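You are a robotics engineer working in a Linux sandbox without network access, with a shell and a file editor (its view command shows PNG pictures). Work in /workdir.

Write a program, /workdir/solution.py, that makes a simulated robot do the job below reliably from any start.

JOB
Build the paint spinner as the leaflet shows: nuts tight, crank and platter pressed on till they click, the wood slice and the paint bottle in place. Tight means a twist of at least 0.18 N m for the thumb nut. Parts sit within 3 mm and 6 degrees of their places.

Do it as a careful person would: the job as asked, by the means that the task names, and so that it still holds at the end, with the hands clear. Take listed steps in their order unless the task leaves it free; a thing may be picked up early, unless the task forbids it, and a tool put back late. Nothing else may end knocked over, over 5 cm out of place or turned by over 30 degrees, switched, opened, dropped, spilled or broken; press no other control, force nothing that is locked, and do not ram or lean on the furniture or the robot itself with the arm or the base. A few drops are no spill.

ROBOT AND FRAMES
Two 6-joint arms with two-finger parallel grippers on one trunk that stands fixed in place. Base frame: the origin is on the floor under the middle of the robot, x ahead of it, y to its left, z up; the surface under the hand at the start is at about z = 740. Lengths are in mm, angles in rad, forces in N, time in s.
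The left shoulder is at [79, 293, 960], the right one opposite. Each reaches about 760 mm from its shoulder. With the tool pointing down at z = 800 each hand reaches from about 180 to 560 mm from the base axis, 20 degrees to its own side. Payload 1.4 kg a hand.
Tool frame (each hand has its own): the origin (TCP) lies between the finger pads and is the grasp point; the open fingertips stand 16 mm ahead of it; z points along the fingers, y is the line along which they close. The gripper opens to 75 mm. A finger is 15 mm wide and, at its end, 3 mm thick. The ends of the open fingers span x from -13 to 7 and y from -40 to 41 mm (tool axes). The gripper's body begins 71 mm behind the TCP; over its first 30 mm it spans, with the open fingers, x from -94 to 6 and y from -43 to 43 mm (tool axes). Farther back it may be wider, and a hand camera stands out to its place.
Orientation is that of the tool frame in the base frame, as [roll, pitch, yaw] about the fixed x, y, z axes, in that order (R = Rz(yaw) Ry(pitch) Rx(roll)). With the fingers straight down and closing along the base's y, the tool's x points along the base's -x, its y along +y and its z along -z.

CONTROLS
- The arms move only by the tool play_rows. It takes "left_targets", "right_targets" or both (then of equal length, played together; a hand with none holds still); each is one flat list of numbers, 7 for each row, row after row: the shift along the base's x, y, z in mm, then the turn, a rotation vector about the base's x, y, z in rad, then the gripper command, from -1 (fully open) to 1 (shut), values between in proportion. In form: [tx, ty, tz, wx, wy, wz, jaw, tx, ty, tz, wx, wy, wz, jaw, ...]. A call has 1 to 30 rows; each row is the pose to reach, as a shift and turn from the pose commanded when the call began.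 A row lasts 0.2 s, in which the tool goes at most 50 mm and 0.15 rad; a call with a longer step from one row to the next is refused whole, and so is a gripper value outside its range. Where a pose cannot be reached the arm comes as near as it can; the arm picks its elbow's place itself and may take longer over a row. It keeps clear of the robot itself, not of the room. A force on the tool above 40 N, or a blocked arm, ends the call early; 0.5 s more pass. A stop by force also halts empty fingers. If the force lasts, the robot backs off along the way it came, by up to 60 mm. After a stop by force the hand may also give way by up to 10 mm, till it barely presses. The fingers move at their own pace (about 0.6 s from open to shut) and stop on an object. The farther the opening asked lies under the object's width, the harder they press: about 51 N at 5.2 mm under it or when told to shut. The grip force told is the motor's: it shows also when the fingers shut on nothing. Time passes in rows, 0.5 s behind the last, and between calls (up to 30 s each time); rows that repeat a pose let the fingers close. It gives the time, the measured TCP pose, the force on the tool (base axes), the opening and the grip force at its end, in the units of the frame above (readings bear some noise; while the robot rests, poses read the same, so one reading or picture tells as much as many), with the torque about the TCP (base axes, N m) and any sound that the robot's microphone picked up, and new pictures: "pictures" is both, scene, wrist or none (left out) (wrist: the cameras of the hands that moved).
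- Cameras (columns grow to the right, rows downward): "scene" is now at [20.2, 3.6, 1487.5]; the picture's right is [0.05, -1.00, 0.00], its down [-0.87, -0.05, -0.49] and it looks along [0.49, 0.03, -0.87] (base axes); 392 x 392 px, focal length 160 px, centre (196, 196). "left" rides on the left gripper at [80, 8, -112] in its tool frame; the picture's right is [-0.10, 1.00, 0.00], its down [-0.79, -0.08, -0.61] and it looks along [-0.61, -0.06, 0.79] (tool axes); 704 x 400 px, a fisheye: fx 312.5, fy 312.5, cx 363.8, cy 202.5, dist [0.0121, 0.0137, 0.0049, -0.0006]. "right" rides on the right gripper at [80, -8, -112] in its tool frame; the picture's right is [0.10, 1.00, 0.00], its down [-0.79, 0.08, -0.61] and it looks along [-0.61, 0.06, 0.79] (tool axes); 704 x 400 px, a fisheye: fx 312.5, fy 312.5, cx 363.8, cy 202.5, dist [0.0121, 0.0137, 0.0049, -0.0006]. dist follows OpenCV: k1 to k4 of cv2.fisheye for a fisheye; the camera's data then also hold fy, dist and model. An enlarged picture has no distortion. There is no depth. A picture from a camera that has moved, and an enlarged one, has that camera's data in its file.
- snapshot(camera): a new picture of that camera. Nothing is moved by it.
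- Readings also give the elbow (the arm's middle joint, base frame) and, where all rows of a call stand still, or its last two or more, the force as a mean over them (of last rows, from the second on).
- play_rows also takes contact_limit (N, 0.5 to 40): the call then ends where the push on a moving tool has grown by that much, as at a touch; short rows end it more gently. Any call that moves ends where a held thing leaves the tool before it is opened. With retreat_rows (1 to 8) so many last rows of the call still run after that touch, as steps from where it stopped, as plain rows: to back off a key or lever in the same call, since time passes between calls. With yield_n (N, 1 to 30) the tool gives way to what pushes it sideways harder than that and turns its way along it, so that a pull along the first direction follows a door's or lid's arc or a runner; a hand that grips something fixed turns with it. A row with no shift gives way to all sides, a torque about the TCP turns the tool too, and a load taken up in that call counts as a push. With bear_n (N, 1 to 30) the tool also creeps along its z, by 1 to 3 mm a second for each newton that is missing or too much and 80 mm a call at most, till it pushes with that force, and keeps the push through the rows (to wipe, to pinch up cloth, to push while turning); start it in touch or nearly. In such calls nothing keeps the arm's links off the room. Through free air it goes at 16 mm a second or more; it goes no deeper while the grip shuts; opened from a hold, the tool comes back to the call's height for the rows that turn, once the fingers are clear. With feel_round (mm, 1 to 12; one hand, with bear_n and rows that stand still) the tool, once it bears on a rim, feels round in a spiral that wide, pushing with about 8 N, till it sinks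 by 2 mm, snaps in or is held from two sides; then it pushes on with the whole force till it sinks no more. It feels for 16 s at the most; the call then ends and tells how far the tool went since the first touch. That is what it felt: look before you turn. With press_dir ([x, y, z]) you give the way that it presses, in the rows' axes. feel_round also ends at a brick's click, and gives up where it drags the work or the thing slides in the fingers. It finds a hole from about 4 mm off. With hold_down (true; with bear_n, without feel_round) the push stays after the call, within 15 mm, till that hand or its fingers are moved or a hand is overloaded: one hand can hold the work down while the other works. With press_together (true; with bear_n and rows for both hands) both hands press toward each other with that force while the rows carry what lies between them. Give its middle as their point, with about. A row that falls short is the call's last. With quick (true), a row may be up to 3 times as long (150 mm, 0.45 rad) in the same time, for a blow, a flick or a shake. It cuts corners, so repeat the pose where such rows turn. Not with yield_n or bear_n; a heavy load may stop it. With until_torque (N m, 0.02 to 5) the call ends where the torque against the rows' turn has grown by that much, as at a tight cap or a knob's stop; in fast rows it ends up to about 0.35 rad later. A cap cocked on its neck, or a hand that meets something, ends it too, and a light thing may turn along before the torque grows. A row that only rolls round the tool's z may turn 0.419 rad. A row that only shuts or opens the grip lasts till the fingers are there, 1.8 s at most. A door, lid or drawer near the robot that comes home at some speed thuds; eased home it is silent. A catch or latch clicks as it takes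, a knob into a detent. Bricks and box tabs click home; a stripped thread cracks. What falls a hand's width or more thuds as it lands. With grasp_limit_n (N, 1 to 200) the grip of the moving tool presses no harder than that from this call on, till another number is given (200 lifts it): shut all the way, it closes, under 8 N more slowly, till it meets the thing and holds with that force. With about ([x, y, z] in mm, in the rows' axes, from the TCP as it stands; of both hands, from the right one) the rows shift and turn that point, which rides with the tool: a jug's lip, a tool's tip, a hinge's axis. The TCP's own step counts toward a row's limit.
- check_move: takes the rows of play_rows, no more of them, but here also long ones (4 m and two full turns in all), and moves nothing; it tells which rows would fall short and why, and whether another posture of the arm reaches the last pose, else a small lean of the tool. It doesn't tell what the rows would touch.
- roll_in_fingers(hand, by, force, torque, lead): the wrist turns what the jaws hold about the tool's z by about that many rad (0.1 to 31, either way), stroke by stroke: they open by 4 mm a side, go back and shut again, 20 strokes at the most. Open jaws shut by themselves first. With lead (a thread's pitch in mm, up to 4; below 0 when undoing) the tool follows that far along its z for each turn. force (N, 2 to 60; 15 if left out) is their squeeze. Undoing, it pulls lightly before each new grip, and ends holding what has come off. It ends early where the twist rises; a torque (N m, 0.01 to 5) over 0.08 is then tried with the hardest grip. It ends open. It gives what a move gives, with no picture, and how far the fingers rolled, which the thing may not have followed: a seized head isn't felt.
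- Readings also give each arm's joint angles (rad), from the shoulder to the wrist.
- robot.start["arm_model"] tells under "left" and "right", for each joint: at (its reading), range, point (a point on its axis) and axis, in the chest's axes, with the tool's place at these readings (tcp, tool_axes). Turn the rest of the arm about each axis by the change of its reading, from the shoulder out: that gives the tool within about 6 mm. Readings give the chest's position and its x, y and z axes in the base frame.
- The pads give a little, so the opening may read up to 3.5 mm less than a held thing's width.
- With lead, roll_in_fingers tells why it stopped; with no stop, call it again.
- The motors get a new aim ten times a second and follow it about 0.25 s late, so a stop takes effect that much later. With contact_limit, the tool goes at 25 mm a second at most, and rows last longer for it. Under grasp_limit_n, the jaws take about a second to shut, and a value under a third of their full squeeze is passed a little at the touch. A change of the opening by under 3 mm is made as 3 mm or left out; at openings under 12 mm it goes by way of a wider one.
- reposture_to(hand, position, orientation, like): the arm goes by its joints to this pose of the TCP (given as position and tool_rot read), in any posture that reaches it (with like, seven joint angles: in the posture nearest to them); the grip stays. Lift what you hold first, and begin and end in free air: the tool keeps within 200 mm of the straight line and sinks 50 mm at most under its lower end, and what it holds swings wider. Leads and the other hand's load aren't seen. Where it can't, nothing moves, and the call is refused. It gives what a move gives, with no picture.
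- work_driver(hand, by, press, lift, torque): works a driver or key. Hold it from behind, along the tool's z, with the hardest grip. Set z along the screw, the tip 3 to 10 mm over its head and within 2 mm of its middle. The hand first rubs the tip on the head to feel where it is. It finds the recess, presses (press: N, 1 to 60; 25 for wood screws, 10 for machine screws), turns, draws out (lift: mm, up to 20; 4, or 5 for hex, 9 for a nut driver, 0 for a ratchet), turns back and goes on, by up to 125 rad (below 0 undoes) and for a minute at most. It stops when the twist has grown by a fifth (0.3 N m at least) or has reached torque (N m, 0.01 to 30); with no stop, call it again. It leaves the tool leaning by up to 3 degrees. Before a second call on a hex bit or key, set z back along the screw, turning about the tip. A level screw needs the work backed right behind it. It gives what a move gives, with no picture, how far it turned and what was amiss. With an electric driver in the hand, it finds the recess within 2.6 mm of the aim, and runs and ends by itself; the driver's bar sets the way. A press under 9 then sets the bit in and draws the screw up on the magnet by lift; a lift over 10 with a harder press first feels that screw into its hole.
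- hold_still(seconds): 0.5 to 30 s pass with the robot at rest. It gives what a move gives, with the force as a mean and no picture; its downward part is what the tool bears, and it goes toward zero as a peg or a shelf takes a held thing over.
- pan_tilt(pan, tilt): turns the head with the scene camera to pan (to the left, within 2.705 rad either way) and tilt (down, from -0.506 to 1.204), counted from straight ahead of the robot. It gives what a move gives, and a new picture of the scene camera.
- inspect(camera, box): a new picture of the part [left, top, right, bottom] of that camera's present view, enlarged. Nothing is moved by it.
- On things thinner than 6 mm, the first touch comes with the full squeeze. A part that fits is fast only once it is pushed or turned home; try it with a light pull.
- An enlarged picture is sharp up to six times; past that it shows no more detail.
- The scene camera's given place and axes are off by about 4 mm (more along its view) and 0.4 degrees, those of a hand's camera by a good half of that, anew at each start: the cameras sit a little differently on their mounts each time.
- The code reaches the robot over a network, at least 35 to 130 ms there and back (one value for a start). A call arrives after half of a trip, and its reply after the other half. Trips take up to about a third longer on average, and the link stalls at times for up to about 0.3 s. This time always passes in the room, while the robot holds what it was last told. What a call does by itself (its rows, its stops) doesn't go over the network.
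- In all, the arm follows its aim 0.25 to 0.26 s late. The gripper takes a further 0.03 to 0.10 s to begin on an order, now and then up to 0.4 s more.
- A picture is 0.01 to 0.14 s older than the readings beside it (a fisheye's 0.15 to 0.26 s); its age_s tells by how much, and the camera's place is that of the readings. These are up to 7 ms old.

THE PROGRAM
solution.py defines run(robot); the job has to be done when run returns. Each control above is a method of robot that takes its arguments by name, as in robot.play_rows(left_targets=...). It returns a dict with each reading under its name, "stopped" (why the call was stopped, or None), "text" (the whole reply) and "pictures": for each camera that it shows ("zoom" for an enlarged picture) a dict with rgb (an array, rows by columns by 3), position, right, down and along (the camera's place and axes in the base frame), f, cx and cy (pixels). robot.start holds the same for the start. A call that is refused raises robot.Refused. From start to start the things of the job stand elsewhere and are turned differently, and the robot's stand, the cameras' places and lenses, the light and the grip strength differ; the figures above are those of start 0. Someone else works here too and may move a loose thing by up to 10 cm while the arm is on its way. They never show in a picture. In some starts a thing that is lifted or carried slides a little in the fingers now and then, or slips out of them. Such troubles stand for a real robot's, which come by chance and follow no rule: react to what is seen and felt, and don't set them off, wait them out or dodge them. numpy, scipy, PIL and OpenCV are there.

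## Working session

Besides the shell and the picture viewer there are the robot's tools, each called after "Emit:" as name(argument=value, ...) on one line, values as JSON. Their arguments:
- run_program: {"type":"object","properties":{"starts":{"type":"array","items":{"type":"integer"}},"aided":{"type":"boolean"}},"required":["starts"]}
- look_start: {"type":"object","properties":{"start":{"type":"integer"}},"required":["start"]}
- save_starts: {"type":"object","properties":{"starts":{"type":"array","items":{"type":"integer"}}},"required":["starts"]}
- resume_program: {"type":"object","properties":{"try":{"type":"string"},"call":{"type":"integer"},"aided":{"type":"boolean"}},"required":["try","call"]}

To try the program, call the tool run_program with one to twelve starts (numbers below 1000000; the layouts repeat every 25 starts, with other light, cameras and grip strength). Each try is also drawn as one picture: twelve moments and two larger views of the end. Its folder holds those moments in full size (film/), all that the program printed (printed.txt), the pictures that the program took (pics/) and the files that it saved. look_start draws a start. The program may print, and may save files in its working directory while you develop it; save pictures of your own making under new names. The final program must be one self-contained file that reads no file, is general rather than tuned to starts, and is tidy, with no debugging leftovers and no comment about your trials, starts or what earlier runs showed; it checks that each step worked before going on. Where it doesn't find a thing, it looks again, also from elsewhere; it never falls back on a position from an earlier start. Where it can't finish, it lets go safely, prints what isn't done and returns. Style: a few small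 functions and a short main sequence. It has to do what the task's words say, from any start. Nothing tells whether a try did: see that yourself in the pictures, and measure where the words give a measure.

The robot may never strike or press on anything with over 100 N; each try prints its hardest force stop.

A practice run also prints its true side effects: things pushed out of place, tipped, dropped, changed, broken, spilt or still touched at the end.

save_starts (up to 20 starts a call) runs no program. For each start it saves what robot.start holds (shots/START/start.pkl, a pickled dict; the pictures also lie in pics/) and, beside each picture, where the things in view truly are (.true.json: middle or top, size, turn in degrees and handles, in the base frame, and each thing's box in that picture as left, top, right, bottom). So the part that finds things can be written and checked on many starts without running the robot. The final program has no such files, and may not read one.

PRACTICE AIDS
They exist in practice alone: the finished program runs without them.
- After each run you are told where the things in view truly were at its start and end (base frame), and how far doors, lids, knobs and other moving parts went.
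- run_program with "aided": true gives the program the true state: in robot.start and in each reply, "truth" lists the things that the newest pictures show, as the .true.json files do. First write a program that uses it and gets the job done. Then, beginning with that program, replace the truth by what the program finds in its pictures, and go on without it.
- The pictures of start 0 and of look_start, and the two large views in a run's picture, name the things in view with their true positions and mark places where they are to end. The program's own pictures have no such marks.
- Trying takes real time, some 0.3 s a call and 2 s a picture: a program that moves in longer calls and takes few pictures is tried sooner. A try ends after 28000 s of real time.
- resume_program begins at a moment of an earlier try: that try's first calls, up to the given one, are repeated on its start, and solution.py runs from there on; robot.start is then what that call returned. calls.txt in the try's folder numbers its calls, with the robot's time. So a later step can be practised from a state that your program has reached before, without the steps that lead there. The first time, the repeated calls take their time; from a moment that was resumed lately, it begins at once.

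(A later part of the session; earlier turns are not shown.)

Emit:
run_program(starts=[4], aided=true)

```text
start 4: the program ran to its end; ended at 10 s after 26 calls; force stops 0; side effects: none; picture: runs/005_start4/film.png
truly, at the start (base frame, mm): spinner base middle [505.0, -15.0, 770.0], turned -94.0 degrees; thick washer middle [438.0, 371.0, 744.0], turned 143.0 degrees; large gear middle [605.0, 290.0, 759.0], turned 82.0 degrees; thick washer middle [547.0, 440.0, 744.0], turned 110.0 degrees; medium gear middle [669.0, -8.0, 750.0], turned 152.0 degrees; thick washer middle [305.0, 80.0, 744.0], turned 132.0 degrees; small gear middle [319.0, 339.0, 759.0], turned -68.0 degrees; spacer sleeve middle [460.0, 287.0, 751.0], turned 118.0 degrees; spacer sleeve middle [516.0, 340.0, 751.0], turned -46.0 degrees; gear cover middle [377.0, 13.0, 746.0], turned -89.0 degrees; splash guard middle [633.0, -368.0, 757.0], turned -86.0 degrees; bare wood slice middle [648.0, -153.0, 748.0], turned 130.0 degrees; paint dropper bottle middle [456.0, -296.0, 779.0], turned -104.0 degrees; thumb nut middle [483.0, -437.0, 746.0], turned 101.0 degrees; thumb nut middle [417.0, -421.0, 746.0], turned -124.0 degrees; crank middle [344.0, -215.0, 759.0], turned 67.0 degrees
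truly, at the end (base frame, mm): spinner base middle [505.0, -15.0, 770.0], turned -94.0 degrees; thick washer middle [438.0, 371.0, 744.0], turned 143.0 degrees; large gear middle [605.0, 290.0, 759.0], turned 82.0 degrees; thick washer middle [547.0, 440.0, 744.0], turned 110.0 degrees; medium gear middle [669.0, -8.0, 750.0], turned 152.0 degrees; thick washer middle [305.0, 80.0, 744.0], turned 132.0 degrees; small gear middle [319.0, 339.0, 759.0], turned -68.0 degrees; spacer sleeve middle [460.0, 287.0, 751.0], turned 118.0 degrees; spacer sleeve middle [516.0, 340.0, 751.0], turned -46.0 degrees; gear cover middle [377.0, 13.0, 746.0], turned -89.0 degrees; splash guard middle [633.0, -368.0, 757.0], turned -86.0 degrees; bare wood slice middle [648.0, -153.0, 748.0], turned 130.0 degrees; paint dropper bottle middle [456.0, -296.0, 779.0], turned -104.0 degrees; thumb nut middle [483.0, -437.0, 746.0], turned 101.0 degrees; thumb nut middle [417.0, -421.0, 746.0], turned -124.0 degrees; crank middle [344.0, -215.0, 759.0], turned 67.0 degrees
46.0], 'size': [26.0, 26.0, 13.0], 'yaw': 101.0, 'tilt': 0, 'foot_top_z': [740.0, 753.0]}, {'name': 'thumb nut', 'centre': [417.0, -421.0, 746.0], 'size': [26.0, 26.0, 13.0], 'yaw': -124.0, 'tilt': 0, 'foot_top_z': [740.0, 753.0]}, {'name': 'crank', 'centre': [344.0, -215.0, 759.0], 'size': [58.0, 36.0, 39.0], 'yaw': 67.0, 'tilt': 0, 'foot_top_z': [740.0, 779.0]}]}
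>> hold_still {'seconds': 1} real 1.01
time_s: 7.4
left_position: [345.4, 230.1, 946.5]
left_tool_rot: [3.14, -0.007, -3.14]
left_contact_force: [-1.4, -0.4, -0.9]
left_mean force: [-1.92, 0.64, -0.84]
left_moment: [-0.03, 0.03, -0.03]
left_width: 75.0
left_gripper_force: 0.2
left_joint angles: [0.209, 0.26, 0.0, 1.665, 1.225, 1.571, 0.211]
left_elbow: [146.0, 281.9, 1214.9]
right_position: [274.8, -446.9, 959.9]
right_tool_rot: [-3.133, -0.009, 3.14]
right_contact_force: [0.0, 0.0, 0.0]
right_mean force: [0.09, 0.23, -0.07]
right_moment: [0.0, 0.01, -0.02]
right_width: 75.0
right_gripper_force: 0.0
right_joint angles: [-0.51, 0.103, 0.0, 1.798, 1.243, 1.583, -0.51]
right_elbow: [100.9, -322.7, 1223.1]
chest position: [0.0, -0.0, 959.9]
chest axes: [[1.0, 0.0, 0.0], [0.0, 1.0, 0.0], [0.0, 0.0, 1.0]]
head pan, tilt: [0.0, 1.002]
>> play_rows {'pictures': 'wrist'} real 1.87
time_s: 9.2
left_position: [346.4, 230.3, 946.0]
left_tool_rot: [3.135, -0.005, -3.135]
left_contact_force: [-0.7, 0.3, -0.4]
left_mean force: [-1.11, 0.26, -0.19]
left_moment: [-0.03, 0.02, -0.02]
left_width: 0.0
left_gripper_force: 38.4
left_joint angles: [0.209, 0.264, 0.0, 1.663, 1.222, 1.576, 0.216]
left_elbow: [147.1, 282.1, 1215.0]
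right_position: [274.8, -446.9, 959.9]
right_tool_rot: [-3.133, -0.009, 3.14]
right_contact_force: [-0.2, -0.8, -0.6]
right_mean force: [0.21, -0.11, 0.03]
right_moment: [-0.01, -0.02, 0.01]
right_width: 75.0
right_gripper_force: 0.0
right_joint angles: [-0.51, 0.103, 0.0, 1.798, 1.243, 1.583, -0.51]
right_elbow: [100.9, -322.7, 1223.1]
left joints allow a turn about the tool's z of: [2.443, -1.92]
chest position: [0.0, -0.0, 959.9]
chest axes: [[1.0, 0.0, 0.0], [0.0, 1.0, 0.0], [0.0, 0.0, 1.0]]
head pan, tilt: [0.0, 1.002]
>> inspect {'camera': 'scene', 'box': [np.float64(68.62570575625693), np.float64(139.23582129912418), np.float64(168.62570575625693), np.float64(239.23582129912418)]} real 0.33
>> inspect {'camera': 'right', 'box': [504, 50, 704, 250]} real 0.86
>> inspect {'camera': 'left', 'box': [304, 130, 424, 250]} real 1.00
>> snapshot {'camera': 'right'} real 0.89
14.679189682006836
```

```bash
cd /workdir; d=$(ls -d runs/* | tail -1); echo $d; cat $d/printed.txt | cut -c1-900
```

```text
runs/005_start4
['Refused', 'start']
>> pan_tilt {'pan': 0.0, 'tilt': 1.0} real 0.85
time_s: 1.2
left_position: [249.2, 480.1, 1027.2]
left_tool_rot: [3.131, -0.002, -3.136]
left_contact_force: [0.3, -0.1, -0.4]
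left_moment: [-0.01, 0.03, -0.01]
left_width: 75.0
left_gripper_force: 0.1
left_joint angles: [-0.653, 0.096, 0.0, 1.538, 1.503, 1.581, -0.648]
left_elbow: [95.9, 326.9, 1223.1]
right_position: [274.8, -446.9, 959.9]
right_tool_rot: [-3.133, -0.009, 3.14]
right_contact_force: [-0.2, -1.4, 0.0]
right_moment: [0.01, 0.03, 0.01]
right_width: 75.0
right_gripper_force: 0.0
right_joint angles: [-0.51, 0.103, 0.0, 1.798, 1.243, 1.583, -0.51]
right_elbow: [100.9, -322.7, 1223.1]
chest position: [0.0, -0.0, 959.9]
chest axes: [[1.0, 0.0, 0.0], [0.0, 1.0, 0.0], [0.0, 0.0, 1.0]]
head pan, tilt: [0.0, 1.002]
{'stopped': None, 'time_s': 1.2, 'left_position': [249.2, 480.1, 1027.2], 'left_tool_rot': [3.131, -0.002, -3.136], 'left_contact_force': [0.3, -0.1, -0.4], 'left_moment': [-0.01, 0.03, -0.01], 'left_width': 75.0, 'left_gripper_force': 0.1, 'left_joint angles': [-0.653, 0.096, 0.0, 1.538, 1.503, 1.581, -0.648], 'left_elbow': [95.9, 326.9, 1223.1], 'right_position': [274.8, -446.9, 959.9], 'right_tool_rot': [-3.133, -0.009, 3.14], 'right_contact_force': [-0.2, -1.4, 0.0], 'right_moment': [0.01, 0.03, 0.01], 'right_width': 75.0, 'right_gripper_force': 0.0, 'right_joint angles': [-0.51, 0.103, 0.0, 1.798, 1.243, 1.583, -0.51], 'right_elbow': [100.9, -322.7, 1223.1], 'chest position': [0.0, -0.0, 959.9], 'chest axes': [[1.0, 0.0, 0.0], [0.0, 1.0, 0.0], [0.0, 0.0, 1.0]], 'head pan, tilt': [0.0, 1.002], 'truth': [{'name': 'spinner base', 'centre': [505.0, -15.0, 770.0], 'size': [280.0, 134.0, 
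>> inspect {'camera': 'scene', 'box': [np.float64(194.7017567633453), np.float64(170.51130770459872), np.float64(238.7017567633453), np.float64(214.51130770459872)]} real 0.36
>> inspect {'camera': 'scene', 'box': [np.float64(177.18834791438601), np.float64(170.52168743796753), np.float64(221.18834791438601), np.float64(214.52168743796753)]} real 0.31
>> inspect {'camera': 'scene', 'box': [np.float64(159.67364614996202), np.float64(170.53206793761305), np.float64(203.67364614996202), np.float64(214.53206793761305)]} real 0.26
>> inspect {'camera': 'scene', 'box': [np.float64(91.32191057665378), np.float64(186.19821175405198), np.float64(135.32191057665378), np.float64(230.19821175405198)]} real 0.30
>> inspect {'camera': 'scene', 'box': [np.float64(114.71221599944627), np.float64(154.81508742432632), np.float64(158.71221599944627), np.float64(198.81508742432632)]} real 0.28
>> inspect {'camera': 'scene', 'box': [np.float64(175.45417581690452), np.float64(146.03614111761235), np.float64(219.45417581690452), np.float64(190.03614111761235)]} real 0.30
>> inspect {'camera': 'scene', 'box': [np.float64(90.98913812112151), np.float64(209.94436042531296), np.float64(134.98913812112153), np.float64(253.94436042531296)]} real 0.27
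>> inspect {'camera': 'scene', 'box': [np.float64(110.46536359795022), np.float64(181.17120056396482), np.float64(154.46536359795022), np.float64(225.17120056396482)]} real 0.31
>> inspect {'camera': 'scene', 'box': [np.float64(189.46195734342675), np.float64(198.31893734557076), np.float64(233.46195734342675), np.float64(242.31893734557076)]} real 0.33
>> inspect {'camera': 'scene', 'box': [np.float64(170.90371363853276), np.float64(198.3310238274029), np.float64(214.90371363853276), np.float64(242.3310238274029)]} real 0.34
>> inspect {'camera': 'scene', 'box': [np.float64(152.34401816080754), np.float64(198.3431112547354), np.float64(196.34401816080754), np.float64(242.3431112547354)]} real 0.35
>> inspect {'camera': 'scene', 'box': [np.float64(247.6460388576154), np.float64(150.5707020734503), np.float64(291.6460388576154), np.float64(194.5707020734503)]} real 0.30
>> inspect {'camera': 'scene', 'box': [np.float64(204.06086636565655), np.float64(149.44088654802923), np.float64(248.06086636565655), np.float64(193.44088654802923)]} real 0.28
>> inspect {'camera': 'scene', 'box': [np.float64(241.34657326188153), np.float64(178.63961407794375), np.float64(285.34657326188153), np.float64(222.63961407794375)]} real 0.29
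>> inspect {'camera': 'scene', 'box': [np.float64(268.64840972907155), np.float64(177.3230025727293), np.float64(312.64840972907155), np.float64(221.3230025727293)]} real 0.27
>> inspect {'camera': 'scene', 'box': [np.float64(225.60896234997614), np.float64(204.17846002308204), np.float64(269.60896234997614), np.float64(248.17846002308204)]} real 0.28
>> inspect {'camera': 'scene', 'box': [np.float64(223.44648013914704), np.float64(173.77955030229467), np.float64(267.44648013914707), np.float64(217.77955030229467)]} real 0.28
>> check_move {} real 0.15
{'stopped': None, 'text': 'every row is in reach', 'every row is in reach': '', 'truth': [{'name': 'spinner base', 'centre': [505.0, -15.0, 770.0], 'size': [280.0, 134.0, 61.0], 'yaw': -94.0, 'tilt': 0, 'foot_top_z': [740.0, 801.0]}, {'name': 'thick washer', 'centre': [438.0, 371.0, 744.0], 'size': [22.0, 22.0, 8.0], 'yaw': 143.0, 'tilt': 0, 'foot_top_z': [740.0, 748.0]}, {'name': 'large gear', 'centre': [605.0, 290.0, 759.0], 'size': [90.0, 90.0, 38.0], 'yaw': 82.0, 'tilt': 0, 'foot_top_z': [740.0, 778.0]}, {'name': 'thick washer', 'centre': [547.0, 440.0, 744.0], 'size': [22.0, 22.0, 8.0], 'yaw': 110.0, 'tilt': 0, 'foot_top_z': [740.0, 748.0]}, {'name': 'medium gear', 'centre': [669.0, -8.0, 750.0], 'size': [54.0, 55.0, 21.0], 'yaw': 152.0, 'tilt': 0, 'foot_top_z': [740.0, 761.0]}, {'name': 'thick washer', 'centre': [305.0, 80.0, 744.0], 'size': [22.0, 22.0, 8.0], 'yaw': 132.0, 'tilt':
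>> play_rows {'pictures': 'both'} real 2.53
time_s: 5.8
left_position: [345.3, 230.1, 946.4]
left_tool_rot: [3.14, -0.009, -3.14]
left_contact_force: [-4.3, 1.2, -2.0]
left_moment: [-0.05, 0.03, -0.04]
left_width: 75.0
left_gripper_force: 0.0
left_joint angles: [0.209, 0.26, 0.0, 1.665, 1.225, 1.571, 0.211]
left_elbow: [146.0, 281.9, 1214.9]
right_position: [274.7, -447.0, 959.9]
right_tool_rot: [-3.133, -0.009, 3.14]
right_contact_force: [0.2, -0.4, -0.9]
right_moment: [0.04, -0.01, 0.0]
right_width: 75.0
right_gripper_force: 0.0
right_joint angles: [-0.51, 0.103, 0.0, 1.798, 1.243, 1.583, -0.51]
right_elbow: [100.9, -322.7, 1223.1]
left joints allow a turn about the tool's z of: [2.443, -1.92]
chest position: [0.0, -0.0, 959.9]
chest axes: [[1.0, 0.0, 0.0], [0.0, 1.0, 0.0], [0.0, 0.0, 1.0]]
head pan, tilt: [0.0, 1.002]
{'stopped': None, 'time_s': 5.8, 'left_position': [345.3, 230.1, 946.4], 'left_tool_rot': [3.14, -0.009, -3.14], 'left_contact_force': [-4.3, 1.2, -2.0], 'left_moment': [-0.05, 0.03, -0.04], 'left_width': 75.0, 'left_gripper_force': 0.0, 'left_joint angles': [0.209, 0.26, 0.0, 1.665, 1.225, 1.571, 0.211], 'left_elbow': [146.0, 281.9, 1214.9], 'right_position': [274.7, -447.0, 959.9], 'right_tool_rot': [-3.133, -0.009, 3.14], 'right_contact_force': [0.2, -0.4, -0.9], 'right_moment': [0.04, -0.01, 0.0], 'right_width': 75.0, 'right_gripper_force': 0.0, 'right_joint angles': [-0.51, 0.103, 0.0, 1.798, 1.243, 1.583, -0.51], 'right_elbow': [100.9, -322.7, 1223.1], "left joints allow a turn about the tool's z of": [2.443, -1.92], 'chest position': [0.0, -0.0, 959.9], 'chest axes': [[1.0, 0.0, 0.0], [0.0, 1.0, 0.0], [0.0, 0.0, 1.0]], 'head pan, tilt': [0.0, 1.002], 'truth': [{'name': 'spinner ba
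>> hold_still {'seconds': 1} real 1.01
time_s: 7.4
left_position: [345.4, 230.1, 946.5]
left_tool_rot: [3.14, -0.007, -3.14]
left_contact_force: [-1.4, -0.4, -0.9]
left_mean force: [-1.92, 0.64, -0.84]
left_moment: [-0.03, 0.03, -0.03]
left_width: 75.0
left_gripper_force: 0.2
left_joint angles: [0.209, 0.26, 0.0, 1.665, 1.225, 1.571, 0.211]
left_elbow: [146.0, 281.9, 1214.9]
right_position: [274.8, -446.9, 959.9]
right_tool_rot: [-3.133, -0.009, 3.14]
right_contact_force: [0.0, 0.0, 0.0]
right_mean force: [0.09, 0.23, -0.07]
right_moment: [0.0, 0.01, -0.02]
right_width: 75.0
right_gripper_force: 0.0
right_joint angles: [-0.51, 0.103, 0.0, 1.798, 1.243, 1.583, -0.51]
right_elbow: [100.9, -322.7, 1223.1]
chest position: [0.0, -0.0, 959.9]
chest axes: [[1.0, 0.0, 0.0], [0.0, 1.0, 0.0], [0.0, 0.0, 1.0]]
head pan, tilt: [0.0, 1.002]
>> play_rows {'pictures': 'wrist'} real 1.87
time_s: 9.2
left_position: [346.4, 230.3, 946.0]
left_tool_rot: [3.135, -0.005, -3.135]
left_contact_force: [-0.7, 0.3, -0.4]
left_mean force: [-1.11, 0.26, -0.19]
left_moment: [-0.03, 0.02, -0.02]
left_width: 0.0
left_gripper_force: 38.4
left_joint angles: [0.209, 0.264, 0.0, 1.663, 1.222, 1.576, 0.216]
left_elbow: [147.1, 282.1, 1215.0]
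right_position: [274.8, -446.9, 959.9]
right_tool_rot: [-3.133, -0.009, 3.14]
right_contact_force: [-0.2, -0.8, -0.6]
right_mean force: [0.21, -0.11, 0.03]
right_moment: [-0.01, -0.02, 0.01]
right_width: 75.0
right_gripper_force: 0.0
right_joint angles: [-0.51, 0.103, 0.0, 1.798, 1.243, 1.583, -0.51]
right_elbow: [100.9, -322.7, 1223.1]
left joints allow a turn about the tool's z of: [2.443, -1.92]
chest position: [0.0, -0.0, 959.9]
chest axes: [[1.0, 0.0, 0.0], [0.0, 1.0, 0.0], [0.0, 0.0, 1.0]]
head pan, tilt: [0.0, 1.002]
>> inspect {'camera': 'scene', 'box': [np.float64(68.62570575625693), np.float64(139.23582129912418), np.float64(168.62570575625693), np.float64(239.23582129912418)]} real 0.33
>> inspect {'camera': 'right', 'box': [504, 50, 704, 250]} real 0.86
>> inspect {'camera': 'left', 'box': [304, 130, 424, 250]} real 1.00
>> snapshot {'camera': 'right'} real 0.89
14.679189682006836
```

```bash
cd /workdir; cat > dev/mont.py <<'E'
import sys
from PIL import Image, ImageDraw
def mont(ims,out,cols=4,w=400,labels=None):
    ims=[Image.open(i) if isinstance(i,str) else Image.fromarray(i) for i in ims]
    ims=[i.convert('RGB').resize((w,int(i.height*w/i.width)),Image.LANCZOS) for i in ims]
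    h=max(i.height for i in ims)
    o=Image.new('RGB',(w*cols,h*((len(ims)+cols-1)//cols)))
    for k,i in enumerate(ims):
        if labels: ImageDraw.Draw(i).text((3,3),str(labels[k]),fill=(255,0,255))
        o.paste(i,((k%cols)*w,(k//cols)*h))
    o.save(out)
if __name__=='__main__':
    f=sys.argv[4:]
    mont(f,sys.argv[1],int(sys.argv[2]),int(sys.argv[3]),[x.split('/')[-1] for x in f])
E
ls runs/005_start4/pics/*.png | xargs -n1 basename | tr '\n' ' '; python3 dev/mont.py pics/a.png 4 392 $(ls runs/005_start4/pics/*zoom.png | head -16);  python3 dev/mont.py pics/b.png 2 704 $(ls runs/005_start4/pics/*zoom.png | tail -3) $(ls runs/005_start4/pics/*left.png | tail -1)
```

```text
000_left.png 000_right.png 000_scene.png 001_scene.png 002_zoom.png 003_zoom.png 004_zoom.png 005_zoom.png 006_zoom.png 007_zoom.png 008_zoom.png 009_zoom.png 010_zoom.png 011_zoom.png 012_zoom.png 013_zoom.png 014_zoom.png 015_zoom.png 016_zoom.png 017_zoom.png 018_zoom.png 020_left.png 020_scene.png 022_left.png 023_zoom.png 024_zoom.png 025_zoom.png 026_right.png 
```

View /workdir/pics/a.png

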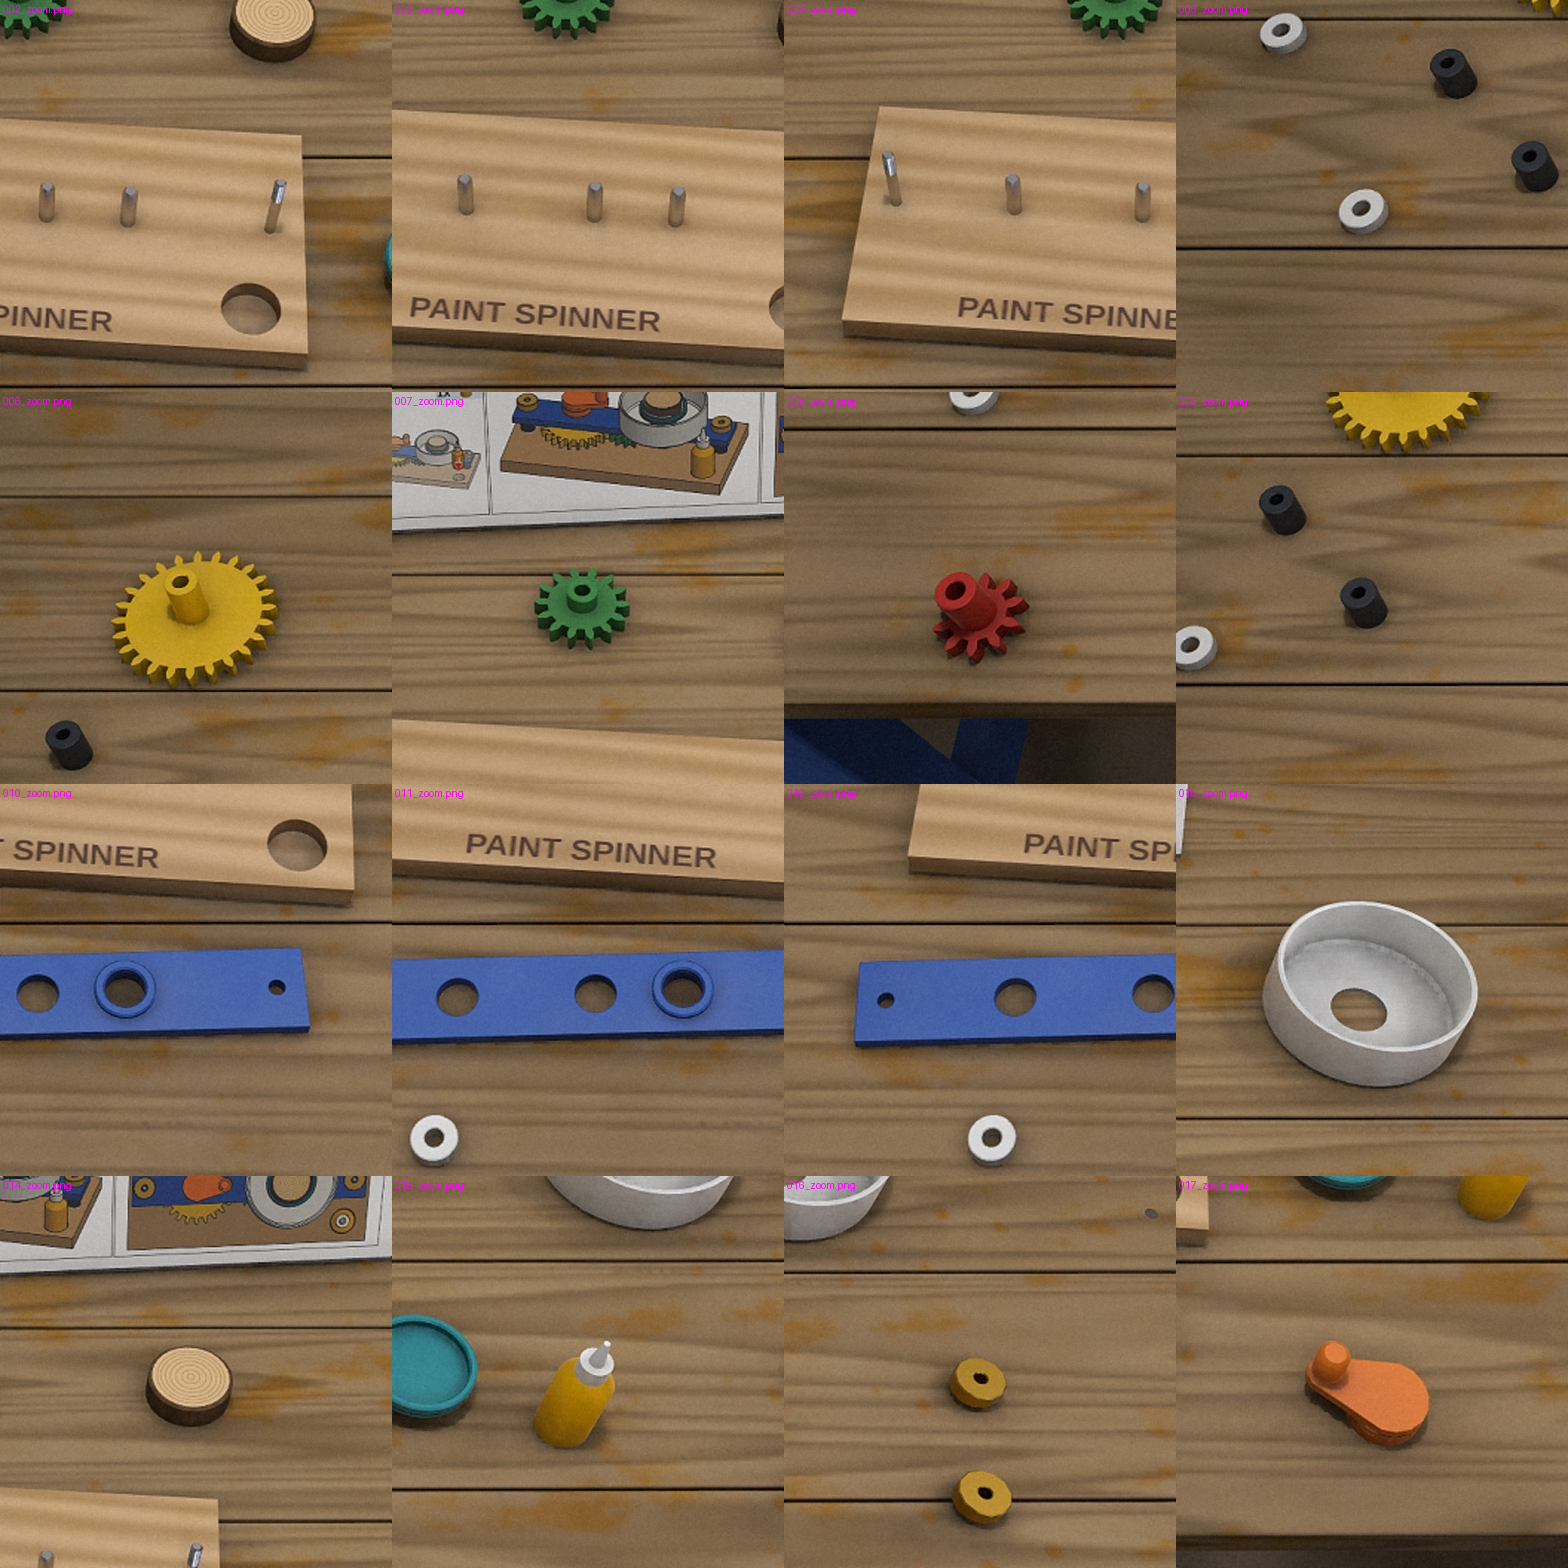

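View /workdir/pics/b.png

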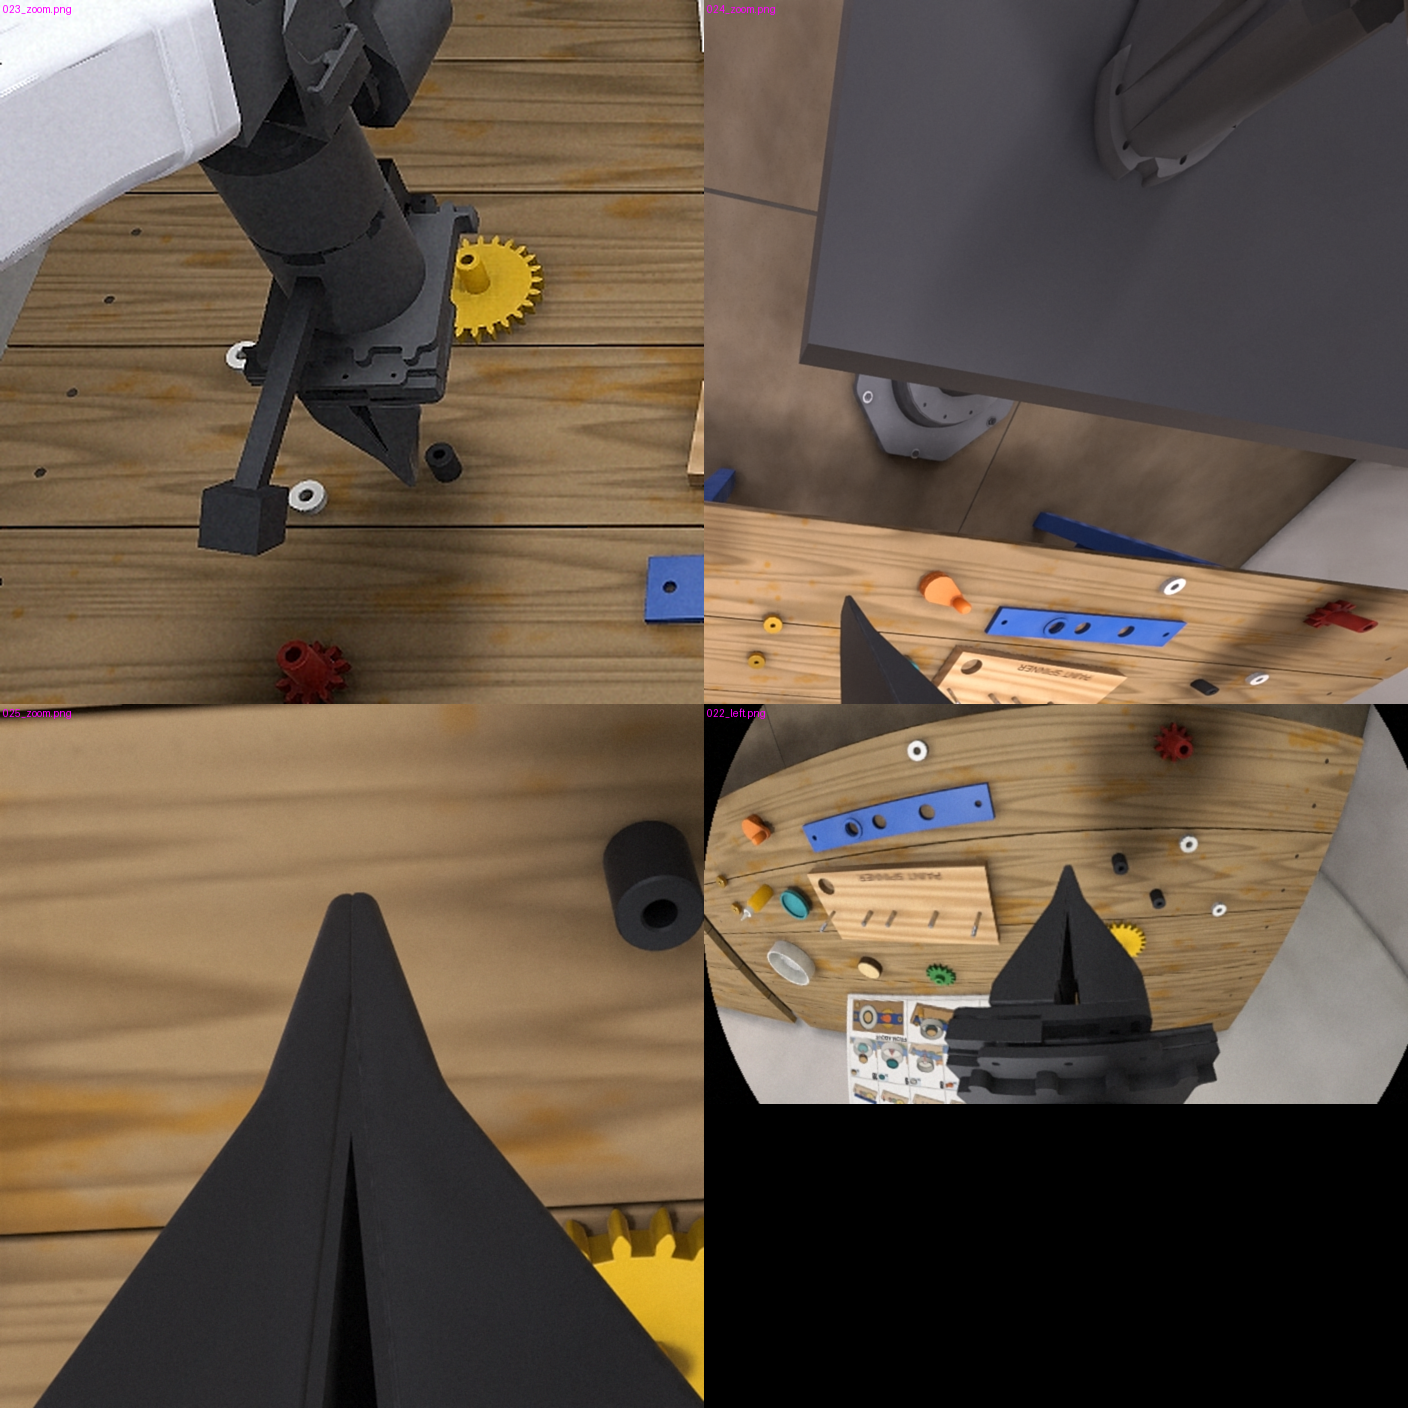

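```bash
cd /workdir; cat > dev/expbase.py <<'E'
import numpy as np, pickle, time, os, cv2
from scipy.spatial.transform import Rotation as Ro
np.set_printoptions(precision=2,suppress=True,linewidth=170)
LOG=[]
DOWN=np.diag([-1.,1,-1])
def rv(v): return Ro.from_rotvec(v).as_matrix()
def lg(R): return Ro.from_matrix(R).as_rotvec()
def ori(yaw,tilt): return rv([0,0,yaw])@rv([0,-tilt,0])@DOWN
class Bot:
    def __init__(s,robot):
        s.r=robot; s.last=robot.start; s.jaw={'left':-1,'right':-1}
        s.cmd={h:s.pose(h) for h in s.jaw}
    def pose(s,h): return np.array(s.last[h+'_position']),Ro.from_euler('xyz',s.last[h+'_tool_rot']).as_matrix()
    def call(s,name,tag=None,**k):
        r=getattr(s.r,name)(**k)
        if 'left_position' in r: s.last=r
        LOG.append(dict(name=name,tag=tag,k=k,r=r,cmd=dict(s.cmd),last={a:b for a,b in s.last.items() if a not in('pictures','text','truth')}))
        if r.get('stopped'): print('STOP',name,tag,r['stopped'])
        return r
    def go(s,T,tag=None,step=30,hold=1,**k):
        n=1
        for h,(p,R) in T.items():
            n=max(n,int(np.ceil(np.linalg.norm(p-s.cmd[h][0])/step)),int(np.ceil(np.linalg.norm(lg(R@s.cmd[h][1].T))/0.12)))
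        for h,(p,R) in T.items():
            d=np.r_[p-s.cmd[h][0],lg(R@s.cmd[h][1].T)]
            k[h+'_targets']=[float(x) for i in range(1,n+1+hold) for x in np.r_[d*min(i,n)/n,s.jaw[h]]]
            s.cmd[h]=(np.array(p,float),R)
        return s.call('play_rows',tag,**k)
    def tiles(s):
        p=s.call('pan_tilt',pan=0.0,tilt=1.0)['pictures']['scene']
        def px(X):
            d=np.array(X)-p['position']; return p['cx']+p['f']*d@p['right']/(d@p['along']), p['cy']+p['f']*d@p['down']/(d@p['along'])
        v0=px([790,0,740])[1]; v1=px([200,0,740])[1]; u0=px([400,620,740])[0]; u1=px([400,-620,740])[0]
        for v in np.arange(v0,v1-10,66):
            for u in np.arange(u0,u1-10,66): s.call('inspect','tile',camera='scene',box=[float(u),float(v),float(u+70),float(v+70)])
    def save(s): pickle.dump(LOG,open('log.pkl','wb'))
E
cat dev/expbase.py - > solution.py <<'E'
def run(robot):
    b=Bot(robot)
    b.go({'left':(np.array([200,560,1000.]),ori(.9,0)),'right':(np.array([200,-560,1000.]),ori(-.9,0))})
    b.tiles()
    rng=np.random.default_rng(0)
    S={'left':1,'right':-1}
    for i in range(24):
        T={}
        for h,s in S.items():
            az=rng.uniform(-.3,.4); r=rng.uniform(300,600); t=max(0,(r-470)/4.)*np.pi/180+rng.uniform(0,.15)
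            yaw=az*s+(rng.uniform(-1,1) if r<450 else 0)
            T[h]=(np.array([60+r*np.cos(az),s*(300+r*np.sin(az)*.8),rng.uniform(850,900)]),ori(yaw,t))
        b.go(T,'pose',hold=2)
        for h in S: b.call('inspect','view_'+h,camera=h,box=[184,10,544,370])
    # small steps
    T={'left':(np.array([480,150,860.]),ori(-.3,0.1)),'right':(np.array([400,-300,860.]),ori(0,0))}
    b.go(T,'small',hold=2)
    for ax in range(3):
        for d in [2,2,2,2,2,2,-2,-2,-2,-2,-2,-2,-2,-2]:
            e=np.zeros(3); e[ax]=d
            b.go({h:(b.cmd[h][0]+e,b.cmd[h][1]) for h in S},'small')
            for h in S: b.call('inspect','view_'+h,camera=h,box=[184,10,544,370]) if ax<2 else None
    b.save()
E
```

```text
(no output)
```

Emit:
run_program(starts=[4,29])

```text
start 4: the program ran to its end; ended at 135 s after 183 calls; force stops 0; side effects: none; picture: runs/006_start4/film.png
truly, at the start (base frame, mm): spinner base middle [505.0, -15.0, 770.0], turned -94.0 degrees; thick washer middle [438.0, 371.0, 744.0], turned 143.0 degrees; large gear middle [605.0, 290.0, 759.0], turned 82.0 degrees; thick washer middle [547.0, 440.0, 744.0], turned 110.0 degrees; medium gear middle [669.0, -8.0, 750.0], turned 152.0 degrees; thick washer middle [305.0, 80.0, 744.0], turned 132.0 degrees; small gear middle [319.0, 339.0, 759.0], turned -68.0 degrees; spacer sleeve middle [460.0, 287.0, 751.0], turned 118.0 degrees; spacer sleeve middle [516.0, 340.0, 751.0], turned -46.0 degrees; gear cover middle [377.0, 13.0, 746.0], turned -89.0 degrees; splash guard middle [633.0, -368.0, 757.0], turned -86.0 degrees; bare wood slice middle [648.0, -153.0, 748.0], turned 130.0 degrees; paint dropper bottle middle [456.0, -296.0, 779.0], turned -104.0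 degrees; thumb nut middle [483.0, -437.0, 746.0], turned 101.0 degrees; thumb nut middle [417.0, -421.0, 746.0], turned -124.0 degrees; crank middle [344.0, -215.0, 759.0], turned 67.0 degrees
truly, at the end (base frame, mm): spinner base middle [505.0, -15.0, 770.0], turned -94.0 degrees; thick washer middle [438.0, 371.0, 744.0], turned 143.0 degrees; large gear middle [605.0, 290.0, 759.0], turned 82.0 degrees; thick washer middle [547.0, 440.0, 744.0], turned 110.0 degrees; medium gear middle [669.0, -8.0, 750.0], turned 152.0 degrees; thick washer middle [305.0, 80.0, 744.0], turned 132.0 degrees; small gear middle [319.0, 339.0, 759.0], turned -68.0 degrees; spacer sleeve middle [460.0, 287.0, 751.0], turned 118.0 degrees; spacer sleeve middle [516.0, 340.0, 751.0], turned -46.0 degrees; gear cover middle [377.0, 13.0, 746.0], turned -89.0 degrees; splash guard middle [633.0, -368.0, 757.0], turned -86.0 degrees; bare wood slice middle [648.0, -153.0, 748.0], turned 130.0 degrees; paint dropper bottle middle [456.0, -296.0, 779.0], turned -104.0 degrees; thumb nut middle [483.0, -437.0, 746.0], turned 101.0 degrees; thumb nut middle [417.0, -421.0, 746.0], turned -124.0 degrees; crank middle [344.0, -215.0, 759.0], turned 67.0 degrees

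start 29: the program ran to its end; ended at 127 s after 183 calls; force stops 0; side effects: none; picture: runs/006_start29/film.png
truly, at the start (base frame, mm): spinner base middle [505.0, -15.0, 770.0], turned -94.0 degrees; thick washer middle [438.0, 371.0, 744.0], turned 143.0 degrees; large gear middle [604.0, 290.0, 759.0], turned 82.0 degrees; thick washer middle [547.0, 440.0, 744.0], turned 110.0 degrees; medium gear middle [669.0, -8.0, 750.0], turned 152.0 degrees; thick washer middle [305.0, 80.0, 744.0], turned 132.0 degrees; small gear middle [318.0, 339.0, 759.0], turned -68.0 degrees; spacer sleeve middle [460.0, 287.0, 751.0], turned 118.0 degrees; spacer sleeve middle [516.0, 340.0, 751.0], turned -45.0 degrees; gear cover middle [377.0, 13.0, 746.0], turned -88.0 degrees; splash guard middle [633.0, -368.0, 757.0], turned -86.0 degrees; bare wood slice middle [648.0, -152.0, 748.0], turned 130.0 degrees; paint dropper bottle middle [456.0, -296.0, 779.0], turned -104.0 degrees; thumb nut middle [484.0, -437.0, 746.0], turned 101.0 degrees; thumb nut middle [417.0, -421.0, 746.0], turned -124.0 degrees; crank middle [344.0, -215.0, 759.0], turned 67.0 degrees
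truly, at the end (base frame, mm): spinner base middle [505.0, -15.0, 770.0], turned -94.0 degrees; thick washer middle [438.0, 371.0, 744.0], turned 143.0 degrees; large gear middle [604.0, 290.0, 759.0], turned 82.0 degrees; thick washer middle [547.0, 440.0, 744.0], turned 110.0 degrees; medium gear middle [669.0, -8.0, 750.0], turned 152.0 degrees; thick washer middle [305.0, 80.0, 744.0], turned 132.0 degrees; small gear middle [318.0, 339.0, 759.0], turned -68.0 degrees; spacer sleeve middle [460.0, 287.0, 751.0], turned 118.0 degrees; spacer sleeve middle [516.0, 340.0, 751.0], turned -45.0 degrees; gear cover middle [377.0, 13.0, 746.0], turned -88.0 degrees; splash guard middle [633.0, -368.0, 757.0], turned -86.0 degrees; bare wood slice middle [648.0, -152.0, 748.0], turned 130.0 degrees; paint dropper bottle middle [456.0, -296.0, 779.0], turned -104.0 degrees; thumb nut middle [484.0, -437.0, 746.0], turned 101.0 degrees; thumb nut middle [417.0, -421.0, 746.0], turned -124.0 degrees; crank middle [344.0, -215.0, 759.0], turned 67.0 degrees
```

```bash
cd /workdir; ls runs; du -sh runs/*; df -h . | tail -1
```

```text
002_start1
003_start1
005_start4
006_start29
006_start4
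1.1M	runs/002_start1
11M	runs/003_start1
25M	runs/005_start4
221M	runs/006_start29
224M	runs/006_start4
/dev/vda        252G  1.9G   80G   3% /
```

```bash
cd /workdir; stat -c '%y %n' runs/006_*/log.pkl runs/006_*/pics/000_left.png runs/006_*/film.png; cat > dev/an1.py <<'E'
import sys,pickle,numpy as np,cv2
sys.path.insert(0,'dev')
from expbase import *
L=pickle.load(open(sys.argv[1]+'/log.pkl','rb'))
for h in ['left','right']:
    print(h)
    for e in L:
        if e['tag']=='small' or (e['tag']=='pose' and h=='left'):
            r=e['r']; p=np.array(r[h+'_position']); R=Ro.from_euler('xyz',r[h+'_tool_rot']).as_matrix()
            if e['tag']=='pose': print('P',e['cmd'][h][0].round(0),p-e['cmd'][h][0],np.degrees(lg(R@e['cmd'][h][1].T)),r[h+'_contact_force'])
            elif h=='left': print(e['cmd'][h][0],p,np.degrees(lg(R@e['cmd'][h][1].T)),r[h+'_contact_force'],np.array(r[h+'_joint angles'])[[0,1,3,4,5,6]]*1000)
E
python3 dev/an1.py runs/006_start4
```

```text
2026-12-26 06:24:23.351991873 +0000 runs/006_start29/log.pkl
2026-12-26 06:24:24.691991813 +0000 runs/006_start4/log.pkl
1970-01-01 00:00:00.000000000 +0000 runs/006_start29/pics/000_left.png
1970-01-01 00:00:00.000000000 +0000 runs/006_start4/pics/000_left.png
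1970-01-01 00:00:00.000000000 +0000 runs/006_start29/film.png
1970-01-01 00:00:00.000000000 +0000 runs/006_start4/film.png
left
P [437. 344. 891.] [-2.59 -0.5   1.14] [-0.1   0.03  0.26] [-3.2, 0.0, -0.3]
P [571. 451. 893.] [ 1.03 -1.9   3.93] [-0.02 -0.52 -0.58] [-5.2, -1.0, -0.2]
P [449. 325. 856.] [ 0.9  -0.12 -5.11] [-0.22  0.46  0.47] [1.9, 0.2, -0.4]
P [608. 484. 883.] [-0.69 -2.97  3.98] [-0.09  0.02 -0.88] [-2.8, -1.2, 0.5]
P [504. 270. 868.] [ 0.78  2.2  -3.89] [ 0.25  0.2  -0.28] [1.6, -0.4, 0.3]
P [409. 394. 892.] [ 2.21 -0.34 -3.33] [0.2  0.18 0.25] [1.7, -0.6, -0.4]
P [487. 233. 853.] [-1.37  1.48  2.9 ] [-0.22 -0.54 -0.15] [-2.6, 0.7, 0.9]
P [415. 349. 855.] [ 0.76 -2.72 -2.87] [-0.14  0.61 -0.73] [1.9, -0.1, -0.8]
P [487. 317. 897.] [-1.44  0.03  2.15] [-0.1  -0.51 -0.13] [-2.2, 0.2, 0.0]
P [471. 384. 897.] [ 0.6  -0.71  1.  ] [0.39 0.11 0.34] [0.6, 0.4, -0.6]
P [596. 172. 898.] [-2.69  2.77  4.74] [0.3  0.03 0.69] [-2.5, -0.1, -0.5]
P [429. 311. 863.] [-0.97 -1.74 -3.21] [ 0.26  0.42 -0.43] [1.4, -0.6, -0.8]
P [366. 332. 888.] [ 2.5   1.59 -1.7 ] [ 0.22 -0.08  0.44] [1.3, -0.5, -0.6]
P [450. 219. 878.] [-0.92  0.86  2.59] [-0.28 -0.26 -0.32] [-1.7, -0.5, -0.5]
P [534. 263. 890.] [-0.05 -1.19  3.31] [ 0.06 -0.37  0.33] [-3.2, -0.1, -1.1]
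P [443. 419. 892.] [ 2.08  0.14 -5.21] [-0.22  0.53 -0.43] [1.5, 0.2, -0.2]
P [609. 296. 868.] [0.48 1.65 1.25] [-0.03  0.11  0.48] [3.8, 0.7, 1.2]
P [376. 395. 869.] [-1.7  -3.03 -3.24] [-0.01  0.39  0.02] [-0.3, -1.6, -0.8]
P [615. 250. 876.] [-1.69 -0.22  4.26] [ 0.   -0.22 -0.53] [-3.1, 0.9, -1.3]
P [577. 435. 898.] [ 1.33 -0.8   6.68] [ 0.11 -0.94 -0.28] [-2.6, -0.3, 0.0]
P [551. 220. 858.] [0.88 1.17 4.15] [ 0.13 -0.64  0.32] [-2.0, 1.2, -0.3]
P [512. 240. 854.] [ 1.44 -1.27  3.55] [-0.17 -0.46 -0.32] [-1.7, 0.1, -0.7]
P [502. 443. 859.] [ 1.81 -0.33  3.12] [ 0.15 -0.29 -0.47] [-2.4, -1.1, -1.8]
P [496. 211. 869.] [-1.97  1.36 -6.2 ] [0.41 0.74 0.45] [-0.8, 0.2, -0.8]
[480. 150. 860.] [478.7 151.  862.5] [-0.33 -0.2  -0.12] [-2.5, 0.4, -0.2] [ 339.  822. 1124. 1093. 1569.   35.]
[482. 150. 860.] [481.2 150.4 862.7] [-0.35 -0.25 -0.12] [-2.3, 0.8, -0.3] [ 337.  829. 1108. 1096. 1569.   35.]
[484. 150. 860.] [483.9 149.5 864. ] [-0.44 -0.34 -0.12] [-3.4, 1.3, -0.5] [ 337.  841. 1082. 1112. 1569.   35.]
[486. 150. 860.] [485.6 149.2 863.1] [-0.42 -0.29 -0.12] [-3.0, 0.9, -0.1] [ 337.  853. 1065. 1117. 1569.   35.]
[488. 150. 860.] [488.  148.9 863.5] [-0.44 -0.34 -0.07] [-2.8, 0.8, -0.6] [ 335.  864. 1044. 1126. 1569.   35.]
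[490. 150. 860.] [489.9 148.4 862.6] [-0.44 -0.34 -0.07] [-3.6, 1.0, -0.8] [ 335.  874. 1028. 1131. 1569.   35.]
[492. 150. 860.] [492.  148.4 863.2] [-0.42 -0.29  0.05] [-3.0, 1.8, -0.2] [ 333.  885. 1007. 1143. 1569.   35.]
[490. 150. 860.] [491.3 147.6 863.2] [-0.42 -0.29 -0.07] [0.8, 0.1, 0.2] [ 335.  883. 1011. 1141. 1569.   35.]
[488. 150. 860.] [488.  148.8 859.6] [-0.13  0.28 -0.05] [1.5, -0.3, 0.2] [ 335.  881. 1028. 1136. 1569.   35.]
[486. 150. 860.] [485.8 149.  856.6] [-0.01  0.66 -0.11] [2.7, -0.7, 0.0] [ 337.  881. 1042. 1129. 1569.   35.]
[484. 150. 860.] [483.1 149.9 853.3] [ 0.11  1.05 -0.11] [2.9, -0.1, 0.5] [ 337.  876. 1063. 1121. 1569.   35.]
[482. 150. 860.] [481.4 150.  854.6] [ 0.08  0.94 -0.11] [2.4, -0.5, 0.3] [ 339.  866. 1079. 1114. 1571.   35.]
[480. 150. 860.] [479.4 150.3 855.1] [ 0.11  1.05 -0.11] [3.6, -1.0, -0.9] [ 339.  855. 1094. 1110. 1571.   37.]
[478. 150. 860.] [477.4 151.  854.2] [ 0.11  1.05 -0.11] [3.5, -1.5, 0.2] [ 339.  846. 1115. 1098. 1571.   37.]
[476. 150. 860.] [474.9 151.3 853.9] [ 0.11  1.05 -0.22] [3.2, -1.2, 0.4] [ 340.  836. 1136. 1087. 1571.   37.]
[476. 152. 860.] [474.6 151.6 854.6] [ 0.08  0.94 -0.11] [2.9, -0.9, 0.0] [ 339.  831. 1140. 1087. 1571.   37.]
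[476. 154. 860.] [475.  153.  854.7] [0.07 0.94 0.  ] [2.7, -1.5, -1.0] [ 337.  831. 1141. 1086. 1571.   37.]
[476. 156. 860.] [474.5 153.8 854.7] [0.07 0.94 0.06] [1.8, -1.5, 0.2] [ 335.  826. 1150. 1082. 1571.   37.]
[476. 158. 860.] [474.1 155.  854.3] [0.07 0.94 0.06] [2.6, -1.2, 0.1] [ 333.  826. 1152. 1080. 1571.   35.]
[476. 160. 860.] [474.4 157.8 855.1] [0.07 0.94 0.06] [2.0, -1.4, 0.0] [ 326.  820. 1157. 1080. 1571.   30.]
[476. 162. 860.] [474.  159.4 854.2] [0.11 1.05 0.06] [4.6, -2.6, -0.2] [ 325.  817. 1166. 1075. 1571.   26.]
[476. 160. 860.] [473.6 159.  853.8] [0.11 1.05 0.06] [2.2, -1.0, -0.5] [ 326.  817. 1168. 1075. 1571.   26.]
[476. 158. 860.] [473.3 158.2 854.1] [0.11 1.05 0.  ] [0.2, 0.9, -0.7] [ 328.  817. 1168. 1075. 1571.   26.]
[476. 156. 860.] [473.1 157.5 853.9] [ 0.11  1.05 -0.11] [0.0, 0.6, -1.5] [ 330.  819. 1166. 1075. 1571.   28.]
[476. 154. 860.] [473.5 156.6 854.7] [ 0.08  0.94 -0.11] [-0.3, 0.8, -0.9] [ 330.  819. 1164. 1077. 1571.   28.]
[476. 152. 860.] [474.3 153.9 856.1] [-0.01  0.66 -0.17] [-1.5, 1.3, -0.8] [ 335.  819. 1155. 1079. 1571.   33.]
[476. 150. 860.] [475.2 151.5 858.3] [-0.09  0.39 -0.23] [-0.8, 0.6, -0.8] [ 340.  819. 1147. 1082. 1571.   37.]
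[476. 148. 860.] [475.2 149.6 858.6] [-0.13  0.28 -0.23] [-1.7, 0.1, -0.8] [ 344.  819. 1143. 1082. 1571.   40.]
[476. 146. 860.] [475.4 146.9 860.6] [-0.29  0.15 -0.24] [-3.2, 0.2, -0.8] [ 349.  820. 1136. 1087. 1571.   44.]
[476. 146. 862.] [475.7 146.7 861.5] [-0.29  0.15 -0.24] [-1.7, 0.8, -0.9] [ 349.  820. 1131. 1091. 1571.   45.]
[476. 146. 864.] [476.2 146.4 863.8] [-0.32  0.04 -0.24] [-3.0, 2.1, -0.3] [ 349.  820. 1121. 1100. 1571.   45.]
[476. 146. 866.] [475.4 146.6 865.4] [-0.24  0.31 -0.24] [-2.7, 0.8, -0.4] [ 349.  820. 1114. 1110. 1571.   45.]
[476. 146. 868.] [475.5 146.5 866.4] [-0.24  0.31 -0.24] [-1.8, 1.3, -0.9] [ 349.  820. 1110. 1114. 1571.   45.]
[476. 146. 870.] [475.4 146.6 867.8] [-0.2   0.42 -0.24] [-0.9, 0.1, -0.2] [ 349.  820. 1105. 1121. 1571.   45.]
[476. 146. 872.] [475.4 146.2 869.3] [-0.2   0.42 -0.24] [-2.2, 0.1, -1.3] [ 349.  820. 1098. 1127. 1571.   45.]
[476. 146. 870.] [475.4 146.1 869.3] [-0.2   0.42 -0.24] [-0.7, 0.2, 0.2] [ 349.  820. 1098. 1127. 1571.   45.]
[476. 146. 868.] [475.7 146.  869.2] [-0.24  0.31 -0.24] [0.0, -0.2, 0.3] [ 349.  820. 1098. 1126. 1571.   45.]
[476. 146. 866.] [477.  145.6 869. ] [-0.3  -0.09 -0.23] [2.5, -0.1, 0.9] [ 351.  820. 1101. 1117. 1571.   45.]
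[476. 146. 864.] [476.5 145.9 866.7] [-0.27  0.02 -0.23] [1.4, 0.4, 0.5] [ 351.  820. 1110. 1110. 1571.   45.]
[476. 146. 862.] [476.8 145.6 866.3] [-0.36 -0.07 -0.24] [0.8, 0.8, 1.4] [ 349.  820. 1110. 1107. 1571.   45.]
[476. 146. 860.] [476.9 145.5 864.4] [-0.39 -0.18 -0.24] [1.1, 0.0, 0.1] [ 351.  820. 1119. 1098. 1571.   45.]
[476. 146. 858.] [476.  146.1 861.2] [-0.36 -0.07 -0.24] [0.8, 0.0, 0.0] [ 349.  819. 1133. 1086. 1571.   45.]
[476. 146. 856.] [476.6 145.7 860.7] [-0.39 -0.18 -0.24] [0.1, -0.8, -0.3] [ 349.  820. 1133. 1082. 1571.   45.]
right
```

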